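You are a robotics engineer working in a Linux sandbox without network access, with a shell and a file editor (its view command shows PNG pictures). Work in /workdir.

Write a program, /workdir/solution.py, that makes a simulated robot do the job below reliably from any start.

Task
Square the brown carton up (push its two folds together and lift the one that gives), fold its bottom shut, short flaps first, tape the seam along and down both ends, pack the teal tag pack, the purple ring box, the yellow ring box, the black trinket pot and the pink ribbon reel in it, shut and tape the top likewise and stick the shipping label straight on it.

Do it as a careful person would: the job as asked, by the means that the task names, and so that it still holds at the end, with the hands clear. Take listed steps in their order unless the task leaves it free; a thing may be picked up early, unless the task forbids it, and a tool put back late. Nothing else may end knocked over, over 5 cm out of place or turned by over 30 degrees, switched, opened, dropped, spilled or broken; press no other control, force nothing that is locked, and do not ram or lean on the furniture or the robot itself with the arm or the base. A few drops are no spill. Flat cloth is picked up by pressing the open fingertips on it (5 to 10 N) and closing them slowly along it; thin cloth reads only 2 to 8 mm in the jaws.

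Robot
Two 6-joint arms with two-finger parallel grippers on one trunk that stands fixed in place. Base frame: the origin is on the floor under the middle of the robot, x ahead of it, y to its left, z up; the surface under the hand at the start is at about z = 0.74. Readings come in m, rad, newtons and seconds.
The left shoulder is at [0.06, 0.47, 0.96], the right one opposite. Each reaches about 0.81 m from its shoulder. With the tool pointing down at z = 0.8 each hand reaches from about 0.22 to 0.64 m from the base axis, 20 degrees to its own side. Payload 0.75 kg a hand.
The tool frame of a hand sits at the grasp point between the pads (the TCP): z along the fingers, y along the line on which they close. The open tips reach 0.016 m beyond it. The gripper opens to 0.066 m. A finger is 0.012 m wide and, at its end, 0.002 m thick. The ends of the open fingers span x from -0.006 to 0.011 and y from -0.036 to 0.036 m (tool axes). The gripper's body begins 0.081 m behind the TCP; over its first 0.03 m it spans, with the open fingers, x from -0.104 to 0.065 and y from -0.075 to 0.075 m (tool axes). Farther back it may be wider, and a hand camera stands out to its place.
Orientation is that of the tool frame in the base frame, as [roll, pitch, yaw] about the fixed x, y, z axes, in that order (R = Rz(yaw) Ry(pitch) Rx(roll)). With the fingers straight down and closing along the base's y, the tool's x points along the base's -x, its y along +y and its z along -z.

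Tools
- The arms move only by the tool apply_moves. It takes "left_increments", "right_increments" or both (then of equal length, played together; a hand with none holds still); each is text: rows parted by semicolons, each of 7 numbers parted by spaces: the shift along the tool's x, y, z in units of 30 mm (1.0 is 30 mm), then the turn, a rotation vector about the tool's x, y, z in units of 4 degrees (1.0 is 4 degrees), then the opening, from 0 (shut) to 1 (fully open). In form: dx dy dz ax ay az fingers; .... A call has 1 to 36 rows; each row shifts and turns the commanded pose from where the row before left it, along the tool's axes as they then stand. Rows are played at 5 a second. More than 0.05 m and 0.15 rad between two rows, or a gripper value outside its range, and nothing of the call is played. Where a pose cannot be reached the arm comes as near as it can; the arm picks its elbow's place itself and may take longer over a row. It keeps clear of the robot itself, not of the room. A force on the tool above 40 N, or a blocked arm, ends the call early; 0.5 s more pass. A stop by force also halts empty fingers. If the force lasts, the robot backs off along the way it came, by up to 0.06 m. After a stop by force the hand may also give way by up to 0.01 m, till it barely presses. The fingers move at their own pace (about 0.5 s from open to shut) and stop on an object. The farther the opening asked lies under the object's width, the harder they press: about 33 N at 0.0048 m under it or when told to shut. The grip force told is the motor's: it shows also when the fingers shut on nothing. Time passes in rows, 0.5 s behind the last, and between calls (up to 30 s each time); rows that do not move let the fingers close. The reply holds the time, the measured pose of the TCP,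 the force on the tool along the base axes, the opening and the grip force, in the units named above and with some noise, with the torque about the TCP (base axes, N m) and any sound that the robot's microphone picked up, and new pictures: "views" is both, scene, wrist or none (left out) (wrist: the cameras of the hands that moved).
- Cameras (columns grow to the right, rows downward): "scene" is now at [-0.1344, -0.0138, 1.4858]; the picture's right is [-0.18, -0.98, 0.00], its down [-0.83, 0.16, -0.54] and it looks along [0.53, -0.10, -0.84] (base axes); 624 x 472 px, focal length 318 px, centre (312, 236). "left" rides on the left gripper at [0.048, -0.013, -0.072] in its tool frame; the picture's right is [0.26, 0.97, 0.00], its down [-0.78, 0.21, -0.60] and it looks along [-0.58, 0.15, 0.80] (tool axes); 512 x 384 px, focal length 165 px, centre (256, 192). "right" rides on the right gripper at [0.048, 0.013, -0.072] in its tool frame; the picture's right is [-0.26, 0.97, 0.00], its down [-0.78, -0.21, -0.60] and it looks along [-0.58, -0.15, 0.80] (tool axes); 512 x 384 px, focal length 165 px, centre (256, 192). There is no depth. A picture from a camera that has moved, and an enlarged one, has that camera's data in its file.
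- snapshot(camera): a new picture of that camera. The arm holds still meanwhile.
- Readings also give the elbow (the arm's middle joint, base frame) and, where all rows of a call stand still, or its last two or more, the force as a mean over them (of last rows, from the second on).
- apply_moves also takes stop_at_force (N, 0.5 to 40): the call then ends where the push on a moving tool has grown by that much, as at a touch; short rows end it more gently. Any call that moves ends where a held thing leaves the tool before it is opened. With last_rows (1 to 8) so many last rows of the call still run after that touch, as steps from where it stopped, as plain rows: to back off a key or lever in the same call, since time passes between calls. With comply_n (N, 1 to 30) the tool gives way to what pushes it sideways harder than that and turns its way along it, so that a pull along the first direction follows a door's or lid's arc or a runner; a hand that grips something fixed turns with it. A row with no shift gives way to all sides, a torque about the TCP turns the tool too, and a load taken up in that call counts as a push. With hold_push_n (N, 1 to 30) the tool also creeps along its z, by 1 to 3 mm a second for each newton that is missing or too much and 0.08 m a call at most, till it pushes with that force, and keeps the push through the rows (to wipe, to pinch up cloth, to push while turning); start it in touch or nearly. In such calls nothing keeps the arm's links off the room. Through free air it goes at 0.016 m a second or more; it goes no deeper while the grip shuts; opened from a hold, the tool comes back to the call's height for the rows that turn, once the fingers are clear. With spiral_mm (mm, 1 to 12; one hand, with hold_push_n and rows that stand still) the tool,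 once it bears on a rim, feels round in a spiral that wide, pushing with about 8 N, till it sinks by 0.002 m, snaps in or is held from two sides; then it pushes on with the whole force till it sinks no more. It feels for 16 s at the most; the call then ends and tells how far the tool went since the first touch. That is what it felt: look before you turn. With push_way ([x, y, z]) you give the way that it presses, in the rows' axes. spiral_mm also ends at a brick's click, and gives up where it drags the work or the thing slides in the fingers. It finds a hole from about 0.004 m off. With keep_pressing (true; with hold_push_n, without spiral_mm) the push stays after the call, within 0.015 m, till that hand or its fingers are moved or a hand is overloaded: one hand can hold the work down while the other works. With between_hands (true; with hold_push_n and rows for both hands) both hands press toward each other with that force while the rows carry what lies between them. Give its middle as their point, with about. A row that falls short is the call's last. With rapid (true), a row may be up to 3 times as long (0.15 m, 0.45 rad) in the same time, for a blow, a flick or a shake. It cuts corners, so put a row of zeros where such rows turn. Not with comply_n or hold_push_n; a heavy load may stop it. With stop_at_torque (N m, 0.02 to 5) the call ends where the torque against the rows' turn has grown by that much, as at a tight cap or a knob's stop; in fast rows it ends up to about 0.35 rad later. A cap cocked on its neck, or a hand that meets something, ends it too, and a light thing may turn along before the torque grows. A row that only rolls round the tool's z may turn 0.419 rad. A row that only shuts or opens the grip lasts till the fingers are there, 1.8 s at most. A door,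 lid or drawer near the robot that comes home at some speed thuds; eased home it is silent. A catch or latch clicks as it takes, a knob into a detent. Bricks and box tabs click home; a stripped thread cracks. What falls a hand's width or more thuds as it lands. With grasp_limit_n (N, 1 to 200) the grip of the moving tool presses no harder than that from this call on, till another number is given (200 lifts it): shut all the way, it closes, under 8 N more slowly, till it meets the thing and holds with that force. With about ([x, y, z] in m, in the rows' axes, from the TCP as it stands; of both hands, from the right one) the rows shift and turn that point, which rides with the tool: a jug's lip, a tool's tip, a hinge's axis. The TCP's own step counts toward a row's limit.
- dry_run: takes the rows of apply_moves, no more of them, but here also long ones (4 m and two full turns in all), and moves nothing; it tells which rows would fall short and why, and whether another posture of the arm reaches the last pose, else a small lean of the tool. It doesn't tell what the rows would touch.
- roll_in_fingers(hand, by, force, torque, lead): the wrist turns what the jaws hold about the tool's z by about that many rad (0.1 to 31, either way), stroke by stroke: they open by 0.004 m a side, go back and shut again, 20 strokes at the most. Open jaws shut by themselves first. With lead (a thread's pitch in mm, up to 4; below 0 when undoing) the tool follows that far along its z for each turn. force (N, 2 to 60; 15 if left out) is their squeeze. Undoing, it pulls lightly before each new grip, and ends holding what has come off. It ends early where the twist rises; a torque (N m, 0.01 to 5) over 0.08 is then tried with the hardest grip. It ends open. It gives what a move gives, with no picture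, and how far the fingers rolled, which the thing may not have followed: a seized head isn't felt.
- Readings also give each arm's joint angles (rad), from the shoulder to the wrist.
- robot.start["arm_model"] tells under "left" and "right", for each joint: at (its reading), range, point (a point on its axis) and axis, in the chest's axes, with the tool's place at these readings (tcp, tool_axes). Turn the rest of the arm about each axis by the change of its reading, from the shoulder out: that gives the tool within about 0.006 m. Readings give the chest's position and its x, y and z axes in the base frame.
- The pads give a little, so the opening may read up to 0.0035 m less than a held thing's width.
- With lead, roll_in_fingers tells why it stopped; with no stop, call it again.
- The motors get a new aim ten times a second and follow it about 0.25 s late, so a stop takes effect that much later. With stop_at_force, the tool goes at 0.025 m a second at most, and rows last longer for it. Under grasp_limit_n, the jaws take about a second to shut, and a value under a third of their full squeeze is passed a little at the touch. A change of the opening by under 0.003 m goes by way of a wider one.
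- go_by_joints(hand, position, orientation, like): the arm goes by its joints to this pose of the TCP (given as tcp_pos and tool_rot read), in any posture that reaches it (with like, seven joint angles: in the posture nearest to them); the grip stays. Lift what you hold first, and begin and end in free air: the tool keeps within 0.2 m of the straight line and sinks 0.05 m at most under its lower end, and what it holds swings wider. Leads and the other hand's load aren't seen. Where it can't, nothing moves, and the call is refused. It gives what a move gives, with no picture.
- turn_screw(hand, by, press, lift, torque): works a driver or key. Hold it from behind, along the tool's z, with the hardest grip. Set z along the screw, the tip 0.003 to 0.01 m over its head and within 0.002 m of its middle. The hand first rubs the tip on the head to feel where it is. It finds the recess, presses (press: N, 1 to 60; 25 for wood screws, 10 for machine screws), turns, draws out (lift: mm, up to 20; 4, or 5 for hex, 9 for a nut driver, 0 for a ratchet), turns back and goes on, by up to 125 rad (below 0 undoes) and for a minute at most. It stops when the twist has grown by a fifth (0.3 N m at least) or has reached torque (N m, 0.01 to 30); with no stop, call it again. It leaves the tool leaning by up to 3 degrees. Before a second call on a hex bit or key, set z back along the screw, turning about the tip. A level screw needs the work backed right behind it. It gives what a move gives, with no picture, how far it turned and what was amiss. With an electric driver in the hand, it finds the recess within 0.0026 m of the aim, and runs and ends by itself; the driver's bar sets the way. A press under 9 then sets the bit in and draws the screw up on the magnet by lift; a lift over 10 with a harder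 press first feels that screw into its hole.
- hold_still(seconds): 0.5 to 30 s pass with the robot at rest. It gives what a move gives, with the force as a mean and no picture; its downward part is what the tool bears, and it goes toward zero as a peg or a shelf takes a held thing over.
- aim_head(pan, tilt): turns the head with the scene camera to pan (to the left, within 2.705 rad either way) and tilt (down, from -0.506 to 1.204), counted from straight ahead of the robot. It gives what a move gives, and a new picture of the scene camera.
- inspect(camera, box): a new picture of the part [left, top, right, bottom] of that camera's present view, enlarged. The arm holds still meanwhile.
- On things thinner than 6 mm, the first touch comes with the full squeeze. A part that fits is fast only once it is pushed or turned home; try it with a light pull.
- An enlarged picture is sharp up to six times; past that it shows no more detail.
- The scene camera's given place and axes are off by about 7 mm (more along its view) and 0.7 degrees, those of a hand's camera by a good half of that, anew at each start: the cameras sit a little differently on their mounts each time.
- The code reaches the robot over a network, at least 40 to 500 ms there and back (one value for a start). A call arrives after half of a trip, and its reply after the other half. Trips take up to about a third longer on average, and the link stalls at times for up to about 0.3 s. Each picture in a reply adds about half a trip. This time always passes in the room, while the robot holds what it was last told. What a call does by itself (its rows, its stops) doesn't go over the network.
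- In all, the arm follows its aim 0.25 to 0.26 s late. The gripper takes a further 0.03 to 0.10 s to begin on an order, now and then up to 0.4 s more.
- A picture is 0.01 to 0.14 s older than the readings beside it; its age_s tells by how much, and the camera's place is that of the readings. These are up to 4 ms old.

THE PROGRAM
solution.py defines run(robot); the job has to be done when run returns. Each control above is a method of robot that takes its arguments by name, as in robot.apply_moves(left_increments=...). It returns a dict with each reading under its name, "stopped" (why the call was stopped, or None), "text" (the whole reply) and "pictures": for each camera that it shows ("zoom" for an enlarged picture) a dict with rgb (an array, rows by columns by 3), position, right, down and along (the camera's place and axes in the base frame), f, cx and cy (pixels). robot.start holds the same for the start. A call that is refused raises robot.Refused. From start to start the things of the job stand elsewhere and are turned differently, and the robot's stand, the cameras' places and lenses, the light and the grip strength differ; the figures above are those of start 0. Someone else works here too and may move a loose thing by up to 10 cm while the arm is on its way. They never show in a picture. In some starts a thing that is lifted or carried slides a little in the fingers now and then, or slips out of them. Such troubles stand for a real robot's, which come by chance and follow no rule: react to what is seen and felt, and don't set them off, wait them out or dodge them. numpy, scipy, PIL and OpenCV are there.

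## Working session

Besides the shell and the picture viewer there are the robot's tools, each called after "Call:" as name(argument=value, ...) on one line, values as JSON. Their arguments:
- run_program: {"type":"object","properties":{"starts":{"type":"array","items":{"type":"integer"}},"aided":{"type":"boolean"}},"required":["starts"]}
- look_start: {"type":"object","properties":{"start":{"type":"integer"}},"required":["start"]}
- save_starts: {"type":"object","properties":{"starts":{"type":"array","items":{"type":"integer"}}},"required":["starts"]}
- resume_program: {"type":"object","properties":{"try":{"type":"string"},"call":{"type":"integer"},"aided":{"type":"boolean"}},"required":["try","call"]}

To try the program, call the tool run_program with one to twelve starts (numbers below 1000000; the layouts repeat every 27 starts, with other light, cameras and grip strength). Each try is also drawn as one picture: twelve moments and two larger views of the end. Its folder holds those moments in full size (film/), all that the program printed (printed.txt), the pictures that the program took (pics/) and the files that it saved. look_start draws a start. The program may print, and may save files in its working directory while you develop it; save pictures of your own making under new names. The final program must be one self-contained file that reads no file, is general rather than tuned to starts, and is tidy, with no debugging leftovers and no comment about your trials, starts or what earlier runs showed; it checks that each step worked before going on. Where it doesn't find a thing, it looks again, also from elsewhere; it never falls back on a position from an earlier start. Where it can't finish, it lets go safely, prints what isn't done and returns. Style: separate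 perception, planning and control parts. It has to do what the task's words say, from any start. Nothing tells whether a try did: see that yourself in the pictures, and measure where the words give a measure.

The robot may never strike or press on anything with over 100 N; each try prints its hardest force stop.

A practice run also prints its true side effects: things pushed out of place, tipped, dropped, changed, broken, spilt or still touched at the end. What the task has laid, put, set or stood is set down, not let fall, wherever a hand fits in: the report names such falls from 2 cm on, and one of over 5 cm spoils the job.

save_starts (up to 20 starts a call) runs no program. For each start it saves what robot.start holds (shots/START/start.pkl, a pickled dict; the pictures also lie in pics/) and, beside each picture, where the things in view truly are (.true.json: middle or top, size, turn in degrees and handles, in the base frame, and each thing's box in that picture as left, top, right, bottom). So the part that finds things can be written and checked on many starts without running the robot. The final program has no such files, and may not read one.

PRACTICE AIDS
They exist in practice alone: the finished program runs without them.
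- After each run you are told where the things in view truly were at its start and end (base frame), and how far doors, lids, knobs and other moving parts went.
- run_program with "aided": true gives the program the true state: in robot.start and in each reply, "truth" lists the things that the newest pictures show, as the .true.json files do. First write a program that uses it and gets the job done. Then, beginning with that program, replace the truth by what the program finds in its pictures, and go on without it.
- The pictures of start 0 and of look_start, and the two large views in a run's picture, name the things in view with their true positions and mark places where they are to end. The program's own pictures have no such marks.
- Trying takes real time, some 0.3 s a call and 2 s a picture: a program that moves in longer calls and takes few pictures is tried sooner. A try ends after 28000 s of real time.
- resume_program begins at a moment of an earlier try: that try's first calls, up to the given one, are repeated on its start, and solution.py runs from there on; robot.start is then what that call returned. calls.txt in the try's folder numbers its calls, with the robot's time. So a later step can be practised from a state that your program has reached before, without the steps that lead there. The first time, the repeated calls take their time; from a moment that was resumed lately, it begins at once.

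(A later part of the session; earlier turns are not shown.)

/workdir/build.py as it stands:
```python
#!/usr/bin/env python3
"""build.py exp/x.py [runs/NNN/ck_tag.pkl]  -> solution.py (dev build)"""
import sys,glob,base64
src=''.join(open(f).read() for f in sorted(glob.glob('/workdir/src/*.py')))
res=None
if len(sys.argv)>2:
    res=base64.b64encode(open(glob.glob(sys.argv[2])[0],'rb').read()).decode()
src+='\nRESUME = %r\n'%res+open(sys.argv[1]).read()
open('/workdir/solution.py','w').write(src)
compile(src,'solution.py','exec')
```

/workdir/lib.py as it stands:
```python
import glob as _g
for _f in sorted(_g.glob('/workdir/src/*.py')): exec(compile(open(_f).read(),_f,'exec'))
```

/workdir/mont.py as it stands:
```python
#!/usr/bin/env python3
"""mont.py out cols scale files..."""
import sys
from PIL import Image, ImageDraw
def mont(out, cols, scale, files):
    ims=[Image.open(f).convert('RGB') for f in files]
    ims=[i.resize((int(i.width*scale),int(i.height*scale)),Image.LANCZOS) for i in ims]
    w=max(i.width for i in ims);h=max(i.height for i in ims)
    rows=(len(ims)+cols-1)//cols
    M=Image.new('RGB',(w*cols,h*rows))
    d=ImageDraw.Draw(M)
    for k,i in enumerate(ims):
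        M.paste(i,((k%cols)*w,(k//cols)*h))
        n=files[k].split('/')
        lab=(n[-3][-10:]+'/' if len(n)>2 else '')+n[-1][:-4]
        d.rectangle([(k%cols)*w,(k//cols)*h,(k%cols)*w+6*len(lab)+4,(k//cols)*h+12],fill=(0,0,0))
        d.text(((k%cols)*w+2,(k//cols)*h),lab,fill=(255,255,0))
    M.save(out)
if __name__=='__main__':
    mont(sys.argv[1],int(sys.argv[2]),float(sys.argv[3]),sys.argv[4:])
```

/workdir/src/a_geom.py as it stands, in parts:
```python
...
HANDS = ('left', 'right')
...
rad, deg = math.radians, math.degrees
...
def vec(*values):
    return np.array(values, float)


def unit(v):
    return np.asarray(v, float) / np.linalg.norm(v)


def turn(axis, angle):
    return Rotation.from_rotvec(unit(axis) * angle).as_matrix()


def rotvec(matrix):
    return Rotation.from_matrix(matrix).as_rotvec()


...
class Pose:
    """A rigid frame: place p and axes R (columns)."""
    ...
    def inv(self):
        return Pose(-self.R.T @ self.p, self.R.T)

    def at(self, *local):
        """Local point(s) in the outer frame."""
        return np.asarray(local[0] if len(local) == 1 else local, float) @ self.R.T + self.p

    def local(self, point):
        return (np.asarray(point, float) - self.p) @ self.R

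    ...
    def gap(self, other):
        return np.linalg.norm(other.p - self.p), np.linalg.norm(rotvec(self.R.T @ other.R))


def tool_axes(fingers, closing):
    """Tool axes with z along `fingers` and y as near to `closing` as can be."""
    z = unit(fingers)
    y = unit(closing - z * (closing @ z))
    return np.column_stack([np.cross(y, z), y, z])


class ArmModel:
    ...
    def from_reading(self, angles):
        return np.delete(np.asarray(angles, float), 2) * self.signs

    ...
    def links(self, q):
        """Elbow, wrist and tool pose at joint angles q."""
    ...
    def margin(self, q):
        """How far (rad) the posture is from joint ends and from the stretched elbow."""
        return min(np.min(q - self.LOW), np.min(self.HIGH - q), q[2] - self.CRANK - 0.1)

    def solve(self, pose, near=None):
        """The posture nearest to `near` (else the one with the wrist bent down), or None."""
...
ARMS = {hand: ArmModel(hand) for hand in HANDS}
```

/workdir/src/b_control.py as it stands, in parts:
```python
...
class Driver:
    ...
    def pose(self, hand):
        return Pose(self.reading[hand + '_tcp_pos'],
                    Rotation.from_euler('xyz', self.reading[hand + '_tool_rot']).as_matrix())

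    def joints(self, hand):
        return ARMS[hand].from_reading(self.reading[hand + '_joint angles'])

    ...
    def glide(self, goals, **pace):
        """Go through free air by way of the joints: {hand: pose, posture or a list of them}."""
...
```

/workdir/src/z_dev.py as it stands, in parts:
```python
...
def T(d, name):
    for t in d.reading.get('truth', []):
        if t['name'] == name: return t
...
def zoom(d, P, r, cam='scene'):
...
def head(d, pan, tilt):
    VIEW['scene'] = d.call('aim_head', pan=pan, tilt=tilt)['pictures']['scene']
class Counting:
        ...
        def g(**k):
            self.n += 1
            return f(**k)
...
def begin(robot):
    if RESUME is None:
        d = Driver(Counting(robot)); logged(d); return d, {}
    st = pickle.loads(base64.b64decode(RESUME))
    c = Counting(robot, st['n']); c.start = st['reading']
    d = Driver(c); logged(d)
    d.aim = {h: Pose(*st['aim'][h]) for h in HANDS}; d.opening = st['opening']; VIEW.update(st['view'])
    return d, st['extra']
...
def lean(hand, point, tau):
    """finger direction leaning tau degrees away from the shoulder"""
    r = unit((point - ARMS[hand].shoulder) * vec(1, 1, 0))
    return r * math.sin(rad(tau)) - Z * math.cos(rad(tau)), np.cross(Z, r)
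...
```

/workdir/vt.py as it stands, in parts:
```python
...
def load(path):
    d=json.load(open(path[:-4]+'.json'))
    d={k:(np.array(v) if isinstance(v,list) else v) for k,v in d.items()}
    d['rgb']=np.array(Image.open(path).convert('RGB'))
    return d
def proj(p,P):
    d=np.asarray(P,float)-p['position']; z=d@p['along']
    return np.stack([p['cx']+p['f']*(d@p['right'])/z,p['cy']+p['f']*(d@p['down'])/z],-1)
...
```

Call:
run_program(starts=[7])

```text
start 7: the program ran to its end; ended at 72 s after 54 calls; force stops 0; side effects: none; picture: runs/018_start7/film.png
truly, at the start (base frame, m): brown carton middle [0.419, -0.052, 0.742], turned -85.0 degrees; teal tag pack middle [0.54, 0.212, 0.76], turned -90.0 degrees; brown carton inside top [0.379, -0.055, 0.818], turned -85.0 degrees; purple ring box middle [0.369, 0.262, 0.768], turned -90.0 degrees; yellow ring box middle [0.369, 0.162, 0.768], turned -90.0 degrees; black trinket pot middle [0.456, 0.262, 0.771], turned -90.0 degrees; pink ribbon reel middle [0.456, 0.162, 0.761], turned -90.0 degrees; shipping label middle [0.66, 0.194, 0.815], turned -89.0 degrees; brown carton left bottom flap middle [0.336, -0.023, 0.748], turned to 0.0 degrees (shut 90.0, open 0.0); brown carton front bottom flap middle [0.335, -0.058, 0.742], turned to 0.0 degrees (shut 90.0, open 0.0); black work board middle [0.454, 0.212, 0.744], turned -90.0 degrees; brown carton left wall middle [0.416, -0.017, 0.748], turned to 2.0 degrees (shut 90.0, open 0.0); brown carton back bottom flap middle [0.347, -0.208, 0.751], turned to 0.0 degrees (shut 90.0, open 0.0); brown carton back wall middle [0.431, -0.201, 0.751], turned to 178.0 degrees (shut 90.0, open 0.0); brown carton left top flap middle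 [0.496, -0.01, 0.748], turned to 0.0 degrees (shut 90.0, open 0.0); brown carton front top flap middle [0.502, -0.045, 0.742], turned to 0.0 degrees (shut 90.0, open 0.0)
truly, at the end (base frame, m): brown carton middle [0.419, -0.052, 0.742], turned -85.0 degrees; teal tag pack middle [0.54, 0.212, 0.76], turned -90.0 degrees; brown carton inside top [0.379, -0.055, 0.818], turned -85.0 degrees; purple ring box middle [0.369, 0.262, 0.768], turned -90.0 degrees; yellow ring box middle [0.369, 0.162, 0.768], turned -90.0 degrees; black trinket pot middle [0.456, 0.262, 0.771], turned -90.0 degrees; pink ribbon reel middle [0.456, 0.162, 0.761], turned -90.0 degrees; shipping label middle [0.66, 0.194, 0.815], turned -89.0 degrees; brown carton right bottom flap middle [0.354, -0.242, 0.744], turned to -0.0 degrees (shut 90.0, open 0.0); brown carton back bottom flap middle [0.347, -0.208, 0.751], turned to 0.0 degrees (shut 90.0, open 0.0); black work board middle [0.454, 0.212, 0.744], turned -90.0 degrees; brown carton back wall middle [0.431, -0.201, 0.751], turned to 178.0 degrees (shut 90.0, open 0.0); red tape gun middle [0.535, -0.416, 0.769], turned -1.0 degrees; brown carton back top flap middle [0.514, -0.194, 0.751], turned to 0.0 degrees (shut 90.0, open 0.0); brown carton left wall middle [0.416, -0.017, 0.748], turned to 2.0 degrees (shut 90.0, open 0.0); brown carton left bottom flap middle [0.336, -0.023, 0.748], turned to 0.0 degrees (shut 90.0, open 0.0)
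truly, parts that move: brown carton left bottom flap turns from 90 (shut) to 0 (open) degrees: 0 at the start, 0 to 0 on the way, 0 at the end; brown carton front bottom flap turns from 90 (shut) to 0 (open) degrees: 0 at the start, 0 to 0 on the way, 0 at the end; brown carton left wall turns from 90 (shut) to 0 (open) degrees: 2 at the start, 2 to 2 on the way, 2 at the end; brown carton back bottom flap turns from 90 (shut) to 0 (open) degrees: 0 at the start, 0 to 0 on the way, 0 at the end; brown carton back wall turns from 90 (shut) to 0 (open) degrees: 178 at the start, 178 to 178 on the way, 178 at the end; brown carton left top flap turns from 90 (shut) to 0 (open) degrees: 0 at the start, 0 to 0 on the way, 0 at the end; brown carton front top flap turns from 90 (shut) to 0 (open) degrees: 0 at the start, 0 to 0 on the way, 0 at the end; brown carton back top flap turns from 90 (shut) to 0 (open) degrees: 0 at the start, 0 to 0 on the way, 0 at the end
time: 71.7
left_tcp_pos: [0.3658, 0.2108, 1.0037]
left_tool_rot: [-3.087, 0.351, 2.504]
left_ft_force: [1.3, -0.3, 0.7]
left_moment: [-0.05, -0.05, -0.03]
left_gripper_width: 0.0661
left_grasp_force: 0.0
left_joint angles: [0.684, -0.063, 0.0, 1.874, 0.045, 0.977, 0.019]
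left_elbow: [0.0931, 0.4451, 1.2646]
right_tcp_pos: [0.3163, -0.3636, 0.9601]
right_tool_rot: [3.014, 0.374, -2.934]
right_ft_force: [-1.0, -0.8, -2.6]
right_moment: [0.02, 0.08, 0.01]
right_gripper_width: 0.0661
right_grasp_force: 0.0
right_joint angles: [0.335, -0.447, 0.0, 2.4, 0.112, 0.808, 0.042]
right_elbow: [-0.0128, -0.4942, 1.2555]
left joints allow a turn about the tool's z of: [2.967, -2.967]
right joints allow a turn about the tool's z of: [2.967, -2.967]
chest position: [0.0001, -0.0, 0.9599]
chest axes: [[1.0, 0.0, 0.0], [0.0, 1.0, 0.0], [0.0, 0.0, 1.0]]
head pan, tilt: [-0.173, 0.922]
[0.684, -0.063, 0.0, 1.874, 0.045, 0.977, 0.019] [0.3658, 0.2108, 1.0037] [1.3, -0.3, 0.7] [-0.05, -0.05, -0.03]
```

```bash
cd /workdir && cat > tmp/an1.py <<'E'
import sys; sys.path.insert(0,'.')
from lib import *
import matplotlib
L=pickle.load(open(sys.argv[1],'rb'))
def jac(A,q):
    P=A.links(q)[2]; J=np.zeros((6,6))
    for i in range(6):
        e=np.zeros(6); e[i]=1e-5; Q=A.links(q+e)[2]
        J[:3,i]=(Q.p-P.p)/1e-5; J[3:,i]=rotvec(Q.R@P.R.T)/1e-5
    return J
for h in HANDS:
    A=ARMS[h]; last=None; print(h)
    for e in L:
        r=e['r']; q=A.from_reading(r[h+'_joint angles']); qc=A.solve(Pose(*e['aim'][h]),q)
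        tau=jac(A,q).T@np.r_[r[h+'_ft_force'],r[h+'_moment']]
        if last is not None: print(e['name'][:4],'dcmd',((qc-last)*1000).round(0).astype(int),'err',((q-qc)*1000).round(0).astype(int),'tau',tau.round(2))
        last=qc
E
sed -i '/import matplotlib/d' tmp/an1.py; python3 tmp/an1.py runs/018_start7/log.pkl | awk 'NR<=22 || (NR>=56 && NR<=76)'
```

```text
left
appl dcmd [  1  54 -43 108 -45 -18] err [ 2 -5  3  0  9  8] tau [ 0.18  0.61  1.73 -0.    0.95  0.02]
hold dcmd [0 0 0 0 0 0] err [ 2 -5  3  0  9  8] tau [-0.08  0.37  1.23 -0.08  0.72  0.02]
appl dcmd [ -7  12  -8  -4 -29  -8] err [ 8 -7  4  2  6 10] tau [0.28 0.46 1.22 0.11 0.67 0.05]
appl dcmd [  7   4   1  -7 -11  15] err [-1 -7  4  9 12 -6] tau [ 0.33 -0.17  1.15  0.12  0.87  0.03]
appl dcmd [ -56  -17   10 -134   60   88] err [  2  11  -4  11  -2 -11] tau [ 0.36  0.16 -0.99  0.07 -0.74 -0.06]
appl dcmd [-14  13   7  23 -25  24] err [ 6 -2 -7  2  3 -3] tau [-0.14 -0.69 -0.85 -0.07 -0.24 -0.02]
appl dcmd [-4 -8  2  7 11 -7] err [ 4  6 -8  7  5  4] tau [ 0.24  0.15 -0.36  0.12 -0.28  0.05]
hold dcmd [0 0 0 0 0 0] err [ 4  6 -8  7  5  2] tau [-0.05 -0.28 -0.56  0.04 -0.22  0.07]
appl dcmd [  69  -26   20 -112   54   72] err [-3 12 -8 11  0 -9] tau [ 0.   -0.01 -1.29 -0.09 -0.91 -0.05]
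appl dcmd [ 13 -17  13 -27 -10 -15] err [-10  13  -7  13   3   0] tau [-0.19  0.05 -1.36 -0.1  -0.88  0.04]
appl dcmd [-6  2 -2  7  5 -2] err [ 0  9 -5  1  2  2] tau [ 0.33  0.04 -0.89  0.1  -0.67 -0.02]
appl dcmd [ 58 -35 -29 -61 -61  18] err [-5 15 10  6  2 -2] tau [-0.1   1.54  0.93  0.07  0.06  0.03]
appl dcmd [  3  14   9 -11  -4 -11] err [-6 -1  1  4  2  5] tau [ 0.09 -0.08 -0.14  0.03 -0.05  0.04]
hold dcmd [0 0 0 0 0 0] err [-6 -1  1  4  2  2] tau [-0.08 -0.3   0.12 -0.01  0.24  0.02]
appl dcmd [ 8  4  5  8  3 13] err [-10  -5  -3   7  -2  -9] tau [-0.22 -0.52 -0.59 -0.17 -0.22 -0.03]
appl dcmd [ -21   35  -20  125   22 -135] err [ 1 -7  6  5 -3  0] tau [0.07 0.21 1.17 0.07 0.67 0.  ]
appl dcmd [-12  -4 -11  27  -9  38] err [  3  -3   9   5   3 -10] tau [-0.03  0.59  0.98 -0.04  0.45 -0.03]
appl dcmd [   5  173  -98   50 -367  -73] err [ -2 -10   7   2  14   3] tau [-0.06  0.45  1.62  0.06  0.91  0.05]
appl dcmd [-36  59  31 -34  34 -29] err [  4 -15  -5   8   2   1] tau [ 0.39 -1.   -0.81  0.16 -0.27  0.08]
hold dcmd [0 0 0 0 0 0] err [  4 -12  -3   8   2  -1] tau [ 0.29 -0.64 -0.12  0.11  0.09  0.04]
appl dcmd [ 10  -2 -12  32 -39 -16] err [-6 -7  6 -1 12  7] tau [0.03 0.52 1.2  0.01 0.64 0.01]
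appl dcmd [  39  -11    6 -113   61    9] err [-10   8  -7  14  -2  -9] tau [-0.15  0.16 -1.14 -0.04 -0.79  0.04]
hold dcmd [0 0 0 0 0 0] err [-8  8 -7  8 -1 -9] tau [ 0.32  0.1  -0.84  0.15 -0.6   0.04]
appl dcmd [-12 -10  10 -18  -1  38] err [  4   6  -5   5   0 -10] tau [-0.06  0.22 -1.32 -0.14 -0.87 -0.06]
appl dcmd [ 0 -6  2  9  4 13] err [  4   9  -7   2  -1 -10] tau [ 0.53  0.22 -1.13  0.12 -0.82 -0.04]
appl dcmd [  3 -21  35  39 -16  42] err [ 1  5 -7  3  5 -9] tau [ 0.01  0.06 -1.2  -0.13 -0.73 -0.08]
appl dcmd [-12 -17  14  29  30  -2] err [ 6  3 -3  2 -4 -5] tau [ 0.22  0.56 -0.52  0.04 -0.6  -0.03]
appl dcmd [ -5   2   5  15 -11  -1] err [ 7  1 -2 -1 -2 -2] tau [ 0.13 -0.03 -1.11 -0.02 -0.62 -0.04]
hold dcmd [0 0 0 0 0 0] err [ 7  0  0 -1 -2  0] tau [ 0.42  0.11 -0.91  0.09 -0.58 -0.06]
appl dcmd [ 35  65  -2 -49  45 -99] err [ -5 -13   0  12  -2   2] tau [0.03 0.11 0.68 0.12 0.34 0.07]
appl dcmd [  8 -13  -4 -40 -19  -6] err [-4  2  4  4 -3  7] tau [-0.25  0.59  0.12 -0.07 -0.11  0.02]
appl dcmd [  6   2   5  -5   1 -10] err [-2  0 -1  0 -3 12] tau [ 0.05  0.11 -0.35  0.05 -0.32  0.06]
appl dcmd [  5 -42 -36  21  12  -6] err [-1 12  7 -5 -1  4] tau [-0.2   0.57  0.25 -0.12 -0.1  -0.05]
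appl dcmd [-16 -12  -9 -15 -15   6] err [ 6 10 11  5 -2 -2] tau [-0.19  0.63  0.59 -0.05  0.14 -0.01]
hold dcmd [0 0 0 0 0 0] err [ 6  8  9  5 -2 -2] tau [ 0.25  0.79  0.4   0.13 -0.08 -0.02]
appl dcmd [  3   0  -7   0  -9 -12] err [ 3  8 13 -1  0 10] tau [-0.09  0.87  0.65  0.01  0.06  0.01]
appl dcmd [  39    7  -30  122 -114   64] err [-2  1 13 -4  7  0] tau [ 0.04  0.96  0.91 -0.06  0.24 -0.06]
appl dcmd [  5   8   1 -15  -8  35] err [ -5  -7   9   7  10 -12] tau [-0.27  0.39  1.09 -0.04  0.56  0.01]
appl dcmd [-158  150 -126   21 -274  -73] err [  1 -15  14   5   8  -3] tau [-0.01  0.1   1.27  0.04  0.71  0.02]
appl dcmd [-14   0 -58  -2 113 -51] err [  5 -12  16   2  -7   7] tau [0.35 0.35 1.38 0.16 0.69 0.07]
hold dcmd [0 0 0 0 0 0] err [  5 -10  15   2  -5   6] tau [0.42 0.57 1.4  0.17 0.65 0.06]
appl dcmd [ 20 -10  14   8  24  10] err [-2 -1  1  0  0 -3] tau [-0.3   0.39  0.21 -0.09 -0.03 -0.02]
```

```bash
cd /workdir && cat > tmp/an2.py <<'E'
import sys; sys.path.insert(0,'.')
from lib import *
L=pickle.load(open(sys.argv[1],'rb'))
for h in HANDS:
    A=ARMS[h]
    Q=np.array([A.from_reading(e['r'][h+'_joint angles']) for e in L])
    aims=[Pose(*e['aim'][h]) for e in L]
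    def model(x,ret=False):
        D=Pose(x[:3],Rotation.from_rotvec(x[3:6]).as_matrix()); w=x[6:12]; g=x[12:14]
        out=[]
        for k in range(1,len(L)):
            qc=A.solve(Pose(aims[k].p+x[:3]+np.cross(x[3:6],aims[k].p-aims[0].p),D.R@aims[k].R),Q[k])
            el,wr,P=A.links(qc)
            qc=qc+vec(0,g[0],g[1],0,0,0)
            out.append(Q[k]-np.clip(Q[k-1],qc-w,qc+w))
        out=np.array(out)
        return out if ret else np.r_[out.ravel(),x[12:14]*0.3]
    s=optimize.least_squares(model,np.r_[np.zeros(6),np.full(6,0.007),0,0],x_scale=0.001,diff_step=None)
    r=model(s.x,True)
    print(h,(s.x*1000).round(1),'rms',(r.std(0)*1000).round(1))
    dq=np.diff(Q,axis=0)
    big=np.abs(dq)>0.012
    print(' big-move resid*sign',[(round(1000*np.mean((r*np.sign(dq))[big[:,j],j]),1),round(1000*np.std(r[big[:,j],j]),1)) for j in range(6)])
E
python3 tmp/an2.py runs/018_start7/log.pkl
```

```text
left [  2.5  -2.    4.2  -5.5 -10.   -1.4   5.2  11.    8.1   4.5   3.6   6.1   5.3  12.4] rms [1.9 2.  2.4 3.4 3.5 3.7]
 big-move resid*sign [(np.float64(1.1), np.float64(2.4)), (np.float64(-0.0), np.float64(3.3)), (np.float64(-0.7), np.float64(3.3)), (np.float64(-0.9), np.float64(3.6)), (np.float64(0.1), np.float64(3.6)), (np.float64(0.4), np.float64(4.7))]
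right [  1.6   2.5  11.   22.9 -18.3  -0.4   4.1  11.3   8.9   3.6   2.9   5.5  21.2   6.8] rms [2.3 4.2 2.6 3.6 3.6 4. ]
 big-move resid*sign [(np.float64(1.6), np.float64(3.0)), (np.float64(1.6), np.float64(6.5)), (np.float64(0.6), np.float64(3.5)), (np.float64(0.1), np.float64(4.0)), (np.float64(0.3), np.float64(4.3)), (np.float64(1.4), np.float64(4.4))]
```

```bash
cd /workdir && ls runs/017_start7/pics && ./mont.py tmp/m.png 2 1.0 $(ls runs/017_start7/pics/*zoom.png) $(ls runs/017_start7/pics/*right.png | tail -1)
```

```text
000_left.json
000_left.png
000_right.json
000_right.png
000_scene.json
000_scene.png
001_scene.json
001_scene.png
006_right.json
006_right.png
007_zoom.json
007_zoom.png
009_right.json
009_right.png
010_zoom.json
010_zoom.png
016_zoom.json
016_zoom.png
```

View /workdir/tmp/m.png

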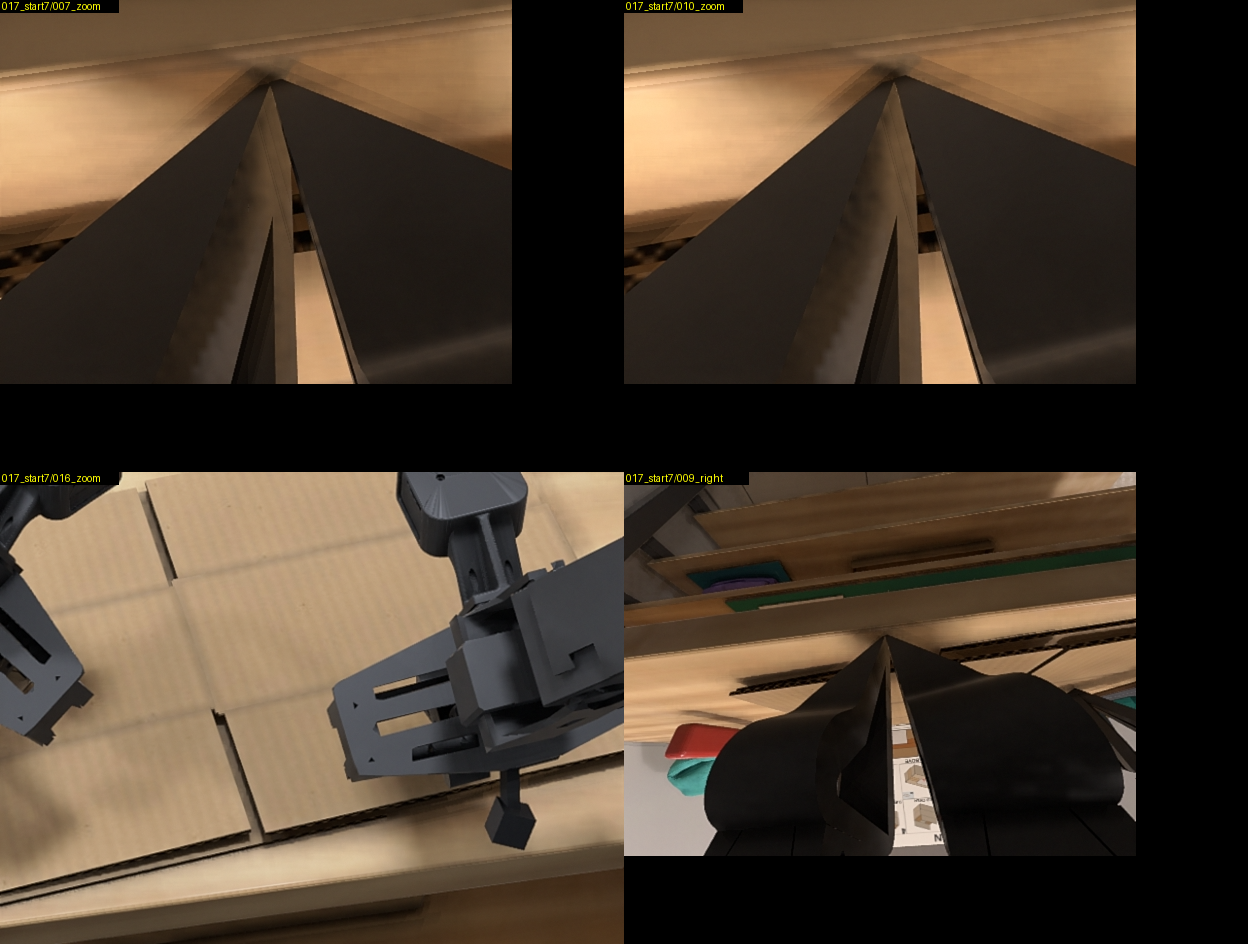

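```bash
cd /workdir
cat > tmp/an3.py <<'E'
import sys; sys.path.insert(0,'.')
from lib import *
import json, vt
def corners(t):
    s=np.array(t['size'])/2; c=np.array(t['centre']); R=turn(Z,rad(t['yaw']))
    return np.array([c+R@(s*vec(a,b,e)) for a in (-1,1) for b in (-1,1) for e in (-1,1)])
for s in range(0,6):
    for cam in ('scene','left','right'):
        p=vt.load('shots/%d/pics/000_%s.png'%(s,cam)); tr=json.load(open('shots/%d/pics/000_%s.true.json'%(s,cam)))
        tr=tr if isinstance(tr,list) else tr['things']
        if s==0:
          for t in tr:
            if 'box' in t and 'size' in t:
                uv=vt.proj(p,corners(t)); print(cam,t['name'],t['box'],np.r_[uv.min(0),uv.max(0)].round(1))
E
python3 tmp/an3.py; cat shots/0/pics/000_left.json
```

```text
scene teal tag pack [221, 187, 249, 207] [216.2 189.2 244.6 209.9]
scene purple ring box [206, 235, 229, 260] [201.4 236.9 225.6 264.4]
scene yellow ring box [245, 229, 267, 255] [240.2 231.  263.7 258.2]
scene black trinket pot [205, 208, 227, 232] [201.1 209.7 224.  236.4]
scene pink ribbon reel [244, 207, 264, 228] [239.  208.3 260.6 231.3]
scene shipping label [217, 149, 245, 166] [209.6 138.2 240.3 168.8]
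scene black work board [200, 186, 277, 269] [196.3 187.5 273.8 272.3]
left brown carton [73, 60, 173, 139] [  7.6  28.7 169.9 140.5]
left teal tag pack [220, 170, 256, 198] [219.5 165.3 256.7 194.1]
left purple ring box [267, 90, 306, 132] [266.6  83.2 309.7 127.9]
left yellow ring box [209, 71, 246, 117] [207.3  63.  247.  111.9]
left black trinket pot [257, 142, 284, 173] [255.5 134.5 288.8 172.2]
left pink ribbon reel [207, 128, 235, 158] [204.7 120.1 237.3 157.2]
left shipping label [210, 223, 243, 257] [209.7 219.8 243.3 252. ]
left black work board [195, 57, 316, 202] [193.7  47.1 319.9 198.1]
right teal tag pack [392, 114, 448, 149] [399.3 110.3 462.1 147. ]
right purple ring box [455, 0, 512, 32] [473.7 -69.9 595.7  23.3]
right yellow ring box [386, 0, 451, 54] [398.3 -30.6 482.   46.1]
right black trinket pot [441, 52, 507, 93] [450.2  39.6 541.2  92.3]
right pink ribbon reel [379, 75, 422, 110] [386.8  62.8 442.2 109.1]
right black work board [359, 0, 507, 157] [364.5 -76.3 577.9 156.7]
{"position": [0.288, 0.0947, 1.0803], "right": [-0.2544, 0.967, 0.019], "down": [0.7838, 0.1946, 0.5898], "along": [0.5667, 0.165, -0.8073], "f": 165.0, "cx": 256.0, "cy": 192.0, "age_s": 0.053}
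```

```bash
cd /workdir && ./mont.py tmp/m.png 4 0.6 shots/{0,1,2,3,4,5}/pics/000_{left,right}.png
```

```text
(no output)
```

View /workdir/tmp/m.png

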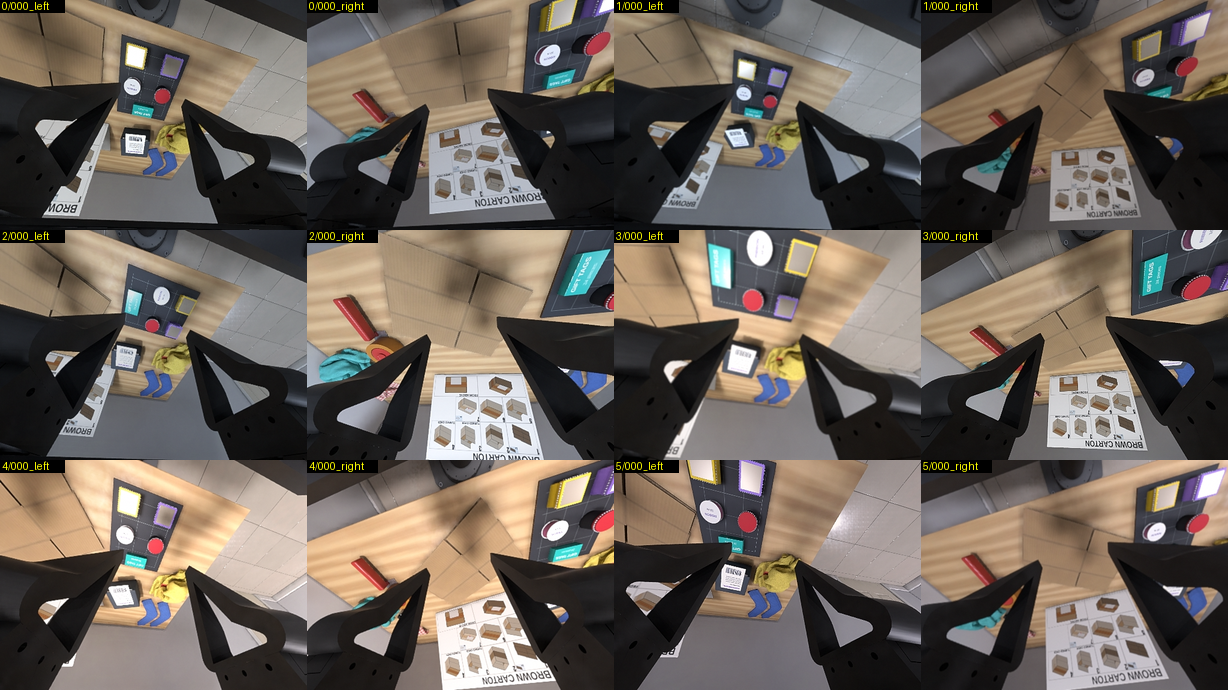

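```bash
cd /workdir && cat > exp/e12.py <<'E'
def run(robot):
    d,st=begin(robot)
    head(d,-0.15,0.9)
    rng=np.random.default_rng(2); out=[]
    B=np.array(T(d,'black work board')['centre']); C=np.array(T(d,'brown carton')['centre'])
    zoom(d,B,0.17); zoom(d,C+vec(0,-0.07,0),0.18)
    along={'left':vec(-0.58,0.15,0.80),'right':vec(-0.58,-0.15,0.80)}
    park={h:d.joints(h) for h in HANDS}
    park['right']=ARMS['right'].solve(Pose([0.33,-0.45,1.05],tool_axes(-Z,Y)))
    park['left']=ARMS['left'].solve(Pose([0.3,0.45,1.05],tool_axes(-Z,Y)))
    for h,o in (('left','right'),('right','left')):
        d.glide({o:park[o]})
        n=0
        while n<26:
            p=vec(rng.uniform(0.24,0.46),rng.uniform(-0.12,0.3) if h=='left' else rng.uniform(-0.3,0.1),rng.uniform(0.9,1.02))
            f,c=lean(h,p,rng.uniform(-5,50)); f=unit(f+c*rng.uniform(-0.4,0.4))
            R=tool_axes(f,c)@turn(Z,rng.uniform(-2.2,2.2))
            P=Pose(p,R); q=ARMS[h].solve(P)
            if q is None or ARMS[h].margin(q)<0.15 or q[4]<0.3: continue
            tgt=B if h=='left' else (B+C)/2
            look=unit(R@along[h]+0.3*R@vec(0.78,0,0.6))
            if look@unit(tgt-P.at(0.048,0,-0.072))<math.cos(rad(25)): continue
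            qp=d.joints(h)
            if min(ARMS[h].links(qp+(q-qp)*s)[2].p[2] for s in np.linspace(0,1,9))<0.87: continue
            if max(ARMS[h].links(qp+(q-qp)*s)[2].p[0] for s in np.linspace(0,1,9))>0.5: continue
            d.glide({h:q},spin=0.7); n+=1
            r=d.robot.snapshot(camera=h)
            out.append(dict(hand=h,q=d.joints(h),qp=qp,pose=(d.pose(h).p,d.pose(h).R),pic=r['pictures'][h],truth=r.get('truth')))
    pickle.dump(dict(views=out),open('views.pkl','wb'))
E
./build.py exp/e12.py
```

```text
(no output)
```

Call:
run_program(starts=[7,2], aided=true)

```text
start 7: the program ran to its end; ended at 191 s after 109 calls; force stops 0; side effects: none; picture: runs/019_start7/film.png
truly, at the start (base frame, m): brown carton middle [0.419, -0.052, 0.742], turned -85.0 degrees; teal tag pack middle [0.54, 0.212, 0.76], turned -90.0 degrees; brown carton inside top [0.379, -0.055, 0.818], turned -85.0 degrees; purple ring box middle [0.369, 0.262, 0.768], turned -90.0 degrees; yellow ring box middle [0.369, 0.162, 0.768], turned -90.0 degrees; black trinket pot middle [0.456, 0.262, 0.771], turned -90.0 degrees; pink ribbon reel middle [0.456, 0.162, 0.761], turned -90.0 degrees; shipping label middle [0.66, 0.194, 0.815], turned -89.0 degrees; brown carton left bottom flap middle [0.336, -0.023, 0.748], turned to 0.0 degrees (shut 90.0, open 0.0); brown carton front bottom flap middle [0.335, -0.058, 0.742], turned to 0.0 degrees (shut 90.0, open 0.0); black work board middle [0.454, 0.212, 0.744], turned -90.0 degrees; brown carton left wall middle [0.416, -0.017, 0.748], turned to 2.0 degrees (shut 90.0, open 0.0); brown carton back bottom flap middle [0.347, -0.208, 0.751], turned to 0.0 degrees (shut 90.0, open 0.0);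 brown carton back wall middle [0.431, -0.201, 0.751], turned to 178.0 degrees (shut 90.0, open 0.0); brown carton left top flap middle [0.496, -0.01, 0.748], turned to 0.0 degrees (shut 90.0, open 0.0); brown carton front top flap middle [0.502, -0.045, 0.742], turned to 0.0 degrees (shut 90.0, open 0.0)
truly, at the end (base frame, m): brown carton middle [0.419, -0.052, 0.742], turned -85.0 degrees; teal tag pack middle [0.54, 0.212, 0.76], turned -90.0 degrees; brown carton inside top [0.379, -0.055, 0.818], turned -85.0 degrees; purple ring box middle [0.369, 0.262, 0.768], turned -90.0 degrees; yellow ring box middle [0.369, 0.162, 0.768], turned -90.0 degrees; black trinket pot middle [0.456, 0.262, 0.771], turned -90.0 degrees; pink ribbon reel middle [0.456, 0.162, 0.761], turned -90.0 degrees; shipping label middle [0.66, 0.194, 0.815], turned -89.0 degrees; brown carton back wall middle [0.431, -0.201, 0.751], turned to 178.0 degrees (shut 90.0, open 0.0); brown carton back top flap middle [0.514, -0.194, 0.751], turned to 0.0 degrees (shut 90.0, open 0.0); brown carton back bottom flap middle [0.347, -0.208, 0.751], turned to 0.0 degrees (shut 90.0, open 0.0); brown carton right bottom flap middle [0.354, -0.242, 0.744], turned to -0.0 degrees (shut 90.0, open 0.0); brown carton front top flap middle [0.502, -0.045, 0.742], turned to 0.0 degrees (shut 90.0, open 0.0); brown carton left wall middle [0.416, -0.017, 0.748], turned to 2.0 degrees (shut 90.0, open 0.0); brown carton front bottom flap middle [0.335, -0.058, 0.742], turned to 0.0 degrees (shut 90.0, open 0.0); brown carton left top flap middle [0.496, -0.01, 0.748], turned to 0.0 degrees (shut 90.0, open 0.0)
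truly, parts that move: brown carton left bottom flap turns from 90 (shut) to 0 (open) degrees: 0 at the start, 0 to 0 on the way, 0 at the end; brown carton front bottom flap turns from 90 (shut) to 0 (open) degrees: 0 at the start, 0 to 0 on the way, 0 at the end; brown carton left wall turns from 90 (shut) to 0 (open) degrees: 2 at the start, 2 to 2 on the way, 2 at the end; brown carton back bottom flap turns from 90 (shut) to 0 (open) degrees: 0 at the start, 0 to 0 on the way, 0 at the end; brown carton back wall turns from 90 (shut) to 0 (open) degrees: 178 at the start, 178 to 178 on the way, 178 at the end; brown carton left top flap turns from 90 (shut) to 0 (open) degrees: 0 at the start, 0 to 0 on the way, 0 at the end; brown carton front top flap turns from 90 (shut) to 0 (open) degrees: 0 at the start, 0 to 0 on the way, 0 at the end; brown carton right bottom flap turns from 90 (shut) to 0 (open) degrees: -0 at the start, -0 to -0 on the way, -0 at the end

start 2: the program crashed; ended at 1 s after 1 calls; force stops 0; side effects: none; picture: runs/019_start2/film.png
truly, at the start (base frame, m): teal tag pack middle [0.377, 0.068, 0.76], turned 177.0 degrees; brown carton inside top [0.423, -0.145, 0.818], turned -116.0 degrees; purple ring box middle [0.435, 0.236, 0.768], turned 177.0 degrees; yellow ring box middle [0.335, 0.241, 0.768], turned 177.0 degrees; black trinket pot middle [0.431, 0.149, 0.771], turned 177.0 degrees; pink ribbon reel middle [0.331, 0.154, 0.761], turned 177.0 degrees; shipping label middle [0.59, 0.075, 0.815], turned -90.0 degrees; brown carton front bottom flap middle [0.383, -0.126, 0.742], turned to 0.0 degrees (shut 90.0, open 0.0); brown carton back bottom flap middle [0.317, -0.261, 0.751], turned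 to 0.0 degrees (shut 90.0, open 0.0); brown carton left bottom flap middle [0.402, -0.096, 0.748], turned to 0.0 degrees (shut 90.0, open 0.0); brown carton back wall middle [0.393, -0.297, 0.751], turned to 178.0 degrees (shut 90.0, open 0.0); brown carton left wall middle [0.474, -0.131, 0.748], turned to 2.0 degrees (shut 90.0, open 0.0); brown carton front top flap middle [0.534, -0.199, 0.742], turned to 0.0 degrees (shut 90.0, open 0.0); brown carton left top flap middle [0.545, -0.166, 0.748], turned to 0.0 degrees (shut 90.0, open 0.0); brown carton back top flap middle [0.468, -0.334, 0.751], turned to 0.0 degrees (shut 90.0, open 0.0); black work board middle [0.381, 0.154, 0.744], turned 177.0 degrees
truly, at the end (base frame, m): teal tag pack middle [0.377, 0.068, 0.76], turned 177.0 degrees; brown carton inside top [0.423, -0.145, 0.818], turned -116.0 degrees; purple ring box middle [0.435, 0.236, 0.768], turned 177.0 degrees; yellow ring box middle [0.335, 0.241, 0.768], turned 177.0 degrees; black trinket pot middle [0.431, 0.149, 0.771], turned 177.0 degrees; pink ribbon reel middle [0.331, 0.154, 0.761], turned 177.0 degrees; shipping label middle [0.59, 0.075, 0.815], turned -90.0 degrees; brown carton front bottom flap middle [0.383, -0.126, 0.742], turned to 0.0 degrees (shut 90.0, open 0.0); brown carton back bottom flap middle [0.317, -0.261, 0.751], turned to 0.0 degrees (shut 90.0, open 0.0); brown carton left bottom flap middle [0.402, -0.096, 0.748], turned to 0.0 degrees (shut 90.0, open 0.0); brown carton back wall middle [0.393, -0.297, 0.751], turned to 178.0 degrees (shut 90.0, open 0.0); brown carton left wall middle [0.474, -0.131, 0.748], turned to 2.0 degrees (shut 90.0, open 0.0); brown carton front top flap middle [0.534, -0.199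, 0.742], turned to 0.0 degrees (shut 90.0, open 0.0); brown carton left top flap middle [0.545, -0.166, 0.748], turned to 0.0 degrees (shut 90.0, open 0.0); brown carton back top flap middle [0.468, -0.334, 0.751], turned to 0.0 degrees (shut 90.0, open 0.0); black work board middle [0.381, 0.154, 0.744], turned 177.0 degrees
truly, parts that move: brown carton front bottom flap turns from 90 (shut) to 0 (open) degrees: 0 at the start, 0 to 0 on the way, 0 at the end; brown carton back bottom flap turns from 90 (shut) to 0 (open) degrees: 0 at the start, 0 to 0 on the way, 0 at the end; brown carton left bottom flap turns from 90 (shut) to 0 (open) degrees: 0 at the start, 0 to 0 on the way, 0 at the end; brown carton back wall turns from 90 (shut) to 0 (open) degrees: 178 at the start, 178 to 178 on the way, 178 at the end; brown carton left wall turns from 90 (shut) to 0 (open) degrees: 2 at the start, 2 to 2 on the way, 2 at the end; brown carton front top flap turns from 90 (shut) to 0 (open) degrees: 0 at the start, 0 to 0 on the way, 0 at the end; brown carton left top flap turns from 90 (shut) to 0 (open) degrees: 0 at the start, 0 to 0 on the way, 0 at the end; brown carton back top flap turns from 90 (shut) to 0 (open) degrees: 0 at the start, 0 to 0 on the way, 0 at the end
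Traceback (most recent call last):
  File "solution.py", line 403, in run
    B=np.array(T(d,'black work board')['centre']); C=np.array(T(d,'brown carton')['centre'])
                                                              ~~~~~~~~~~~~~~~~~~~^^^^^^^^^^
TypeError: 'NoneType' object is not subscriptable
```

```bash
cd /workdir && cat > tmp/an4.py <<'E'
import sys; sys.path.insert(0,'.')
from lib import *
import vt
V=pickle.load(open(sys.argv[1],'rb'))['views']
def shape(t):
    s=np.array(t['size'])/2; c=np.array(t['centre']); R=turn(Z,rad(t['yaw']))
    if 'pot' in t['name'] or 'reel' in t['name']:
        return np.array([c+vec(s[0]*math.cos(a),s[0]*math.sin(a),e*s[2]) for a in np.linspace(0,6.283,24) for e in (-1,1)])
    return np.array([c+R@(s*vec(a,b,e)) for a in (-1,1) for b in (-1,1) for e in (-1,1)])
def axes_pts(A,q):
    el,wr,P=A.links(q); W=turn(Z,q[0]); F=W@turn(Y,q[1]+q[2]-math.pi/2)
    ax=[Z,W[:,1],W[:,1],F[:,0],(F@turn(X,q[3]))[:,1],P.R[:,2]]; pt=[A.shoulder,A.shoulder,el,wr,wr,wr]
    return ax,pt,el,wr,P
def grav(A,q):
    ax,pt,el,wr,P=axes_pts(A,q)
    ms=[(0.8,(A.shoulder+el)/2,1),(0.7,(el+wr)/2,2),(0.9,wr+0.09*P.R[:,2]-0.01*P.R[:,0],5)]
    return np.array([sum(m*9.8*(np.cross(c-pt[j],-Z)@ax[j]) for m,c,k in ms if k>=j) for j in range(6)])
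for h in HANDS:
    A=ARMS[h]; W=[v for v in V if v['hand']==h]
    for v in W:
        p=v['pic']; P=Pose(*v['pose']); v['cam']=P.inv()@Pose(p['position'],np.column_stack([p['right'],p['down'],p['along']]))
        v['obs']=[(shape(t),np.array(t['box'],float)) for t in v['truth'] if 'box' in t and 'size' in t and any(k in t['name'] for k in ('ring','pot','reel','tag','board','label'))]
        v['g']=grav(A,v['q']); v['s']=np.sign(v['q']-v['qp']); v['corr']=A.links(v['q'])[2].inv()@P
    def pose(x,v):
        q=v['q']+x[:6]+x[12:18]*v['g']+x[18:24]*v['s']+x[24:30]*np.tanh(v['g']/0.1)
        return A.links(q)[2]@v['corr']
    def res(x,prior):
        out=[]
        for v in W:
            K=pose(x,v)@v['cam']@Pose(x[6:9],Rotation.from_rotvec(x[9:12]).as_matrix())
            for S,b in v['obs']:
                l=K.local(S); uv=(165+x[30])*l[:,:2]/l[:,2:]*(1+x[31]*((l[:,:2]/l[:,2:])**2).sum(1,keepdims=True))+[256,192]
                e=np.r_[uv.min(0),uv.max(0)]-b; ok=np.array([b[0]>0,b[1]>0,b[2]<512,b[3]<384])&ok_all(b)
                out+=list(e[ok])
        return np.r_[out,x/prior]
    ok_all=lambda b: (b[0]>0)&(b[1]>0)&(b[2]<512)&(b[3]<384)
    base=np.r_[[0.03]*6,[0.004]*3,[0.008]*3,[1e-6]*18,3,0.05]
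    for name,sel in (('none',None),('offs',[]),('offs+grav',range(12,18)),('offs+grav+dir',range(12,24)),('all',range(12,30))):
        pr=base.copy()
        if sel is None: pr[:6]=1e-6
        else: pr[list(sel)]=0.02
        s=optimize.least_squares(res,np.zeros(32),args=(pr,),loss='cauchy',f_scale=1.5,x_scale=pr,max_nfev=25)
        r=res(s.x,pr)[:-32]
        print(h,name,'n',len(r),'med',np.median(abs(r)).round(2),'p75',np.percentile(abs(r),75).round(2))
        print('    ',*[(s.x[k:k+6]*1000).round(0) for k in range(0,30,6)],s.x[30:])
    print('tcp err',np.array([(pose(s.x,v).p-v['pose'][0])*1000 for v in W[:8]]).round(0).tolist(),[round(deg(pose(s.x,v).gap(Pose(*v['pose']))[1]),1) for v in W[:8]])
E
time python3 tmp/an4.py runs/019_start7/views.pkl
```

```text
numpy/_core/fromnumeric.py:3860: RuntimeWarning: Mean of empty slice.
  return _methods._mean(a, axis=axis, dtype=dtype,
numpy/_core/_methods.py:144: RuntimeWarning: invalid value encountered in scalar divide
  ret = ret.dtype.type(ret / rcount)
Traceback (most recent call last):
  File "/workdir/tmp/an4.py", line 44, in <module>
    print(h,name,'n',len(r),'med',np.median(abs(r)).round(2),'p75',np.percentile(abs(r),75).round(2))
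                                                                   ~~~~~~~~~~~~~^^^^^^^^^^^
IndexError: index -1 is out of bounds for axis 0 with size 0

real	0m4.832s
user	0m2.363s
sys	0m0.966s
```

```bash
cd /workdir && python3 -c "
import pickle
V=pickle.load(open('runs/019_start7/views.pkl','rb'))['views']
print(len(V)); print(V[0]['truth'][:3]); print(V[0]['pic'].keys())
"; ls runs/019_start7/pics | head -20; ./mont.py tmp/m.png 5 0.48 $(ls runs/019_start7/pics/*left.png | head -10) $(ls runs/019_start7/pics/*right.png | tail -10)
```

```text
52
[{'name': 'brown carton', 'centre': [0.419, -0.052, 0.742], 'size': [0.22, 0.091, 0.004], 'yaw': -85.0, 'tilt': 0, 'foot_top_z': [0.74, 0.743]}, {'name': 'teal tag pack', 'centre': [0.54, 0.212, 0.76], 'size': [0.075, 0.045, 0.024], 'yaw': -90.0, 'tilt': 0, 'foot_top_z': [0.748, 0.772]}, {'name': 'brown carton inside', 'top': [0.379, -0.055, 0.818], 'size': [0.208, 0.138], 'yaw': -85.0}]
dict_keys(['position', 'right', 'down', 'along', 'f', 'cx', 'cy', 'age_s', 'rgb'])
000_left.json
000_left.png
000_right.json
000_right.png
000_scene.json
000_scene.png
001_scene.json
001_scene.png
002_zoom.json
002_zoom.png
003_zoom.json
003_zoom.png
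007_left.json
007_left.png
009_left.json
009_left.png
012_left.json
012_left.png
014_left.json
014_left.png
```

View /workdir/tmp/m.png

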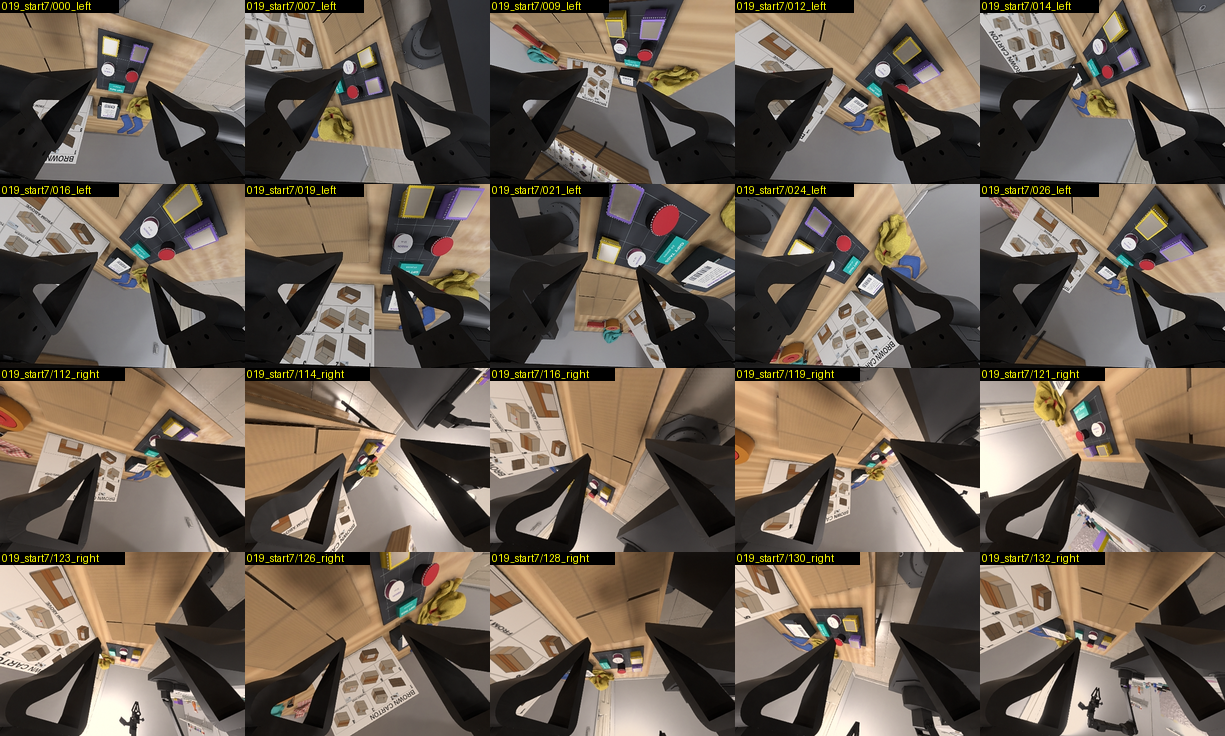

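```bash
cd /workdir && ./mont.py tmp/m.png 4 0.5 shots/{0,1,2,3,4,5,6,7,8,9,10,11}/pics/000_scene.png
```

```text
(no output)
```

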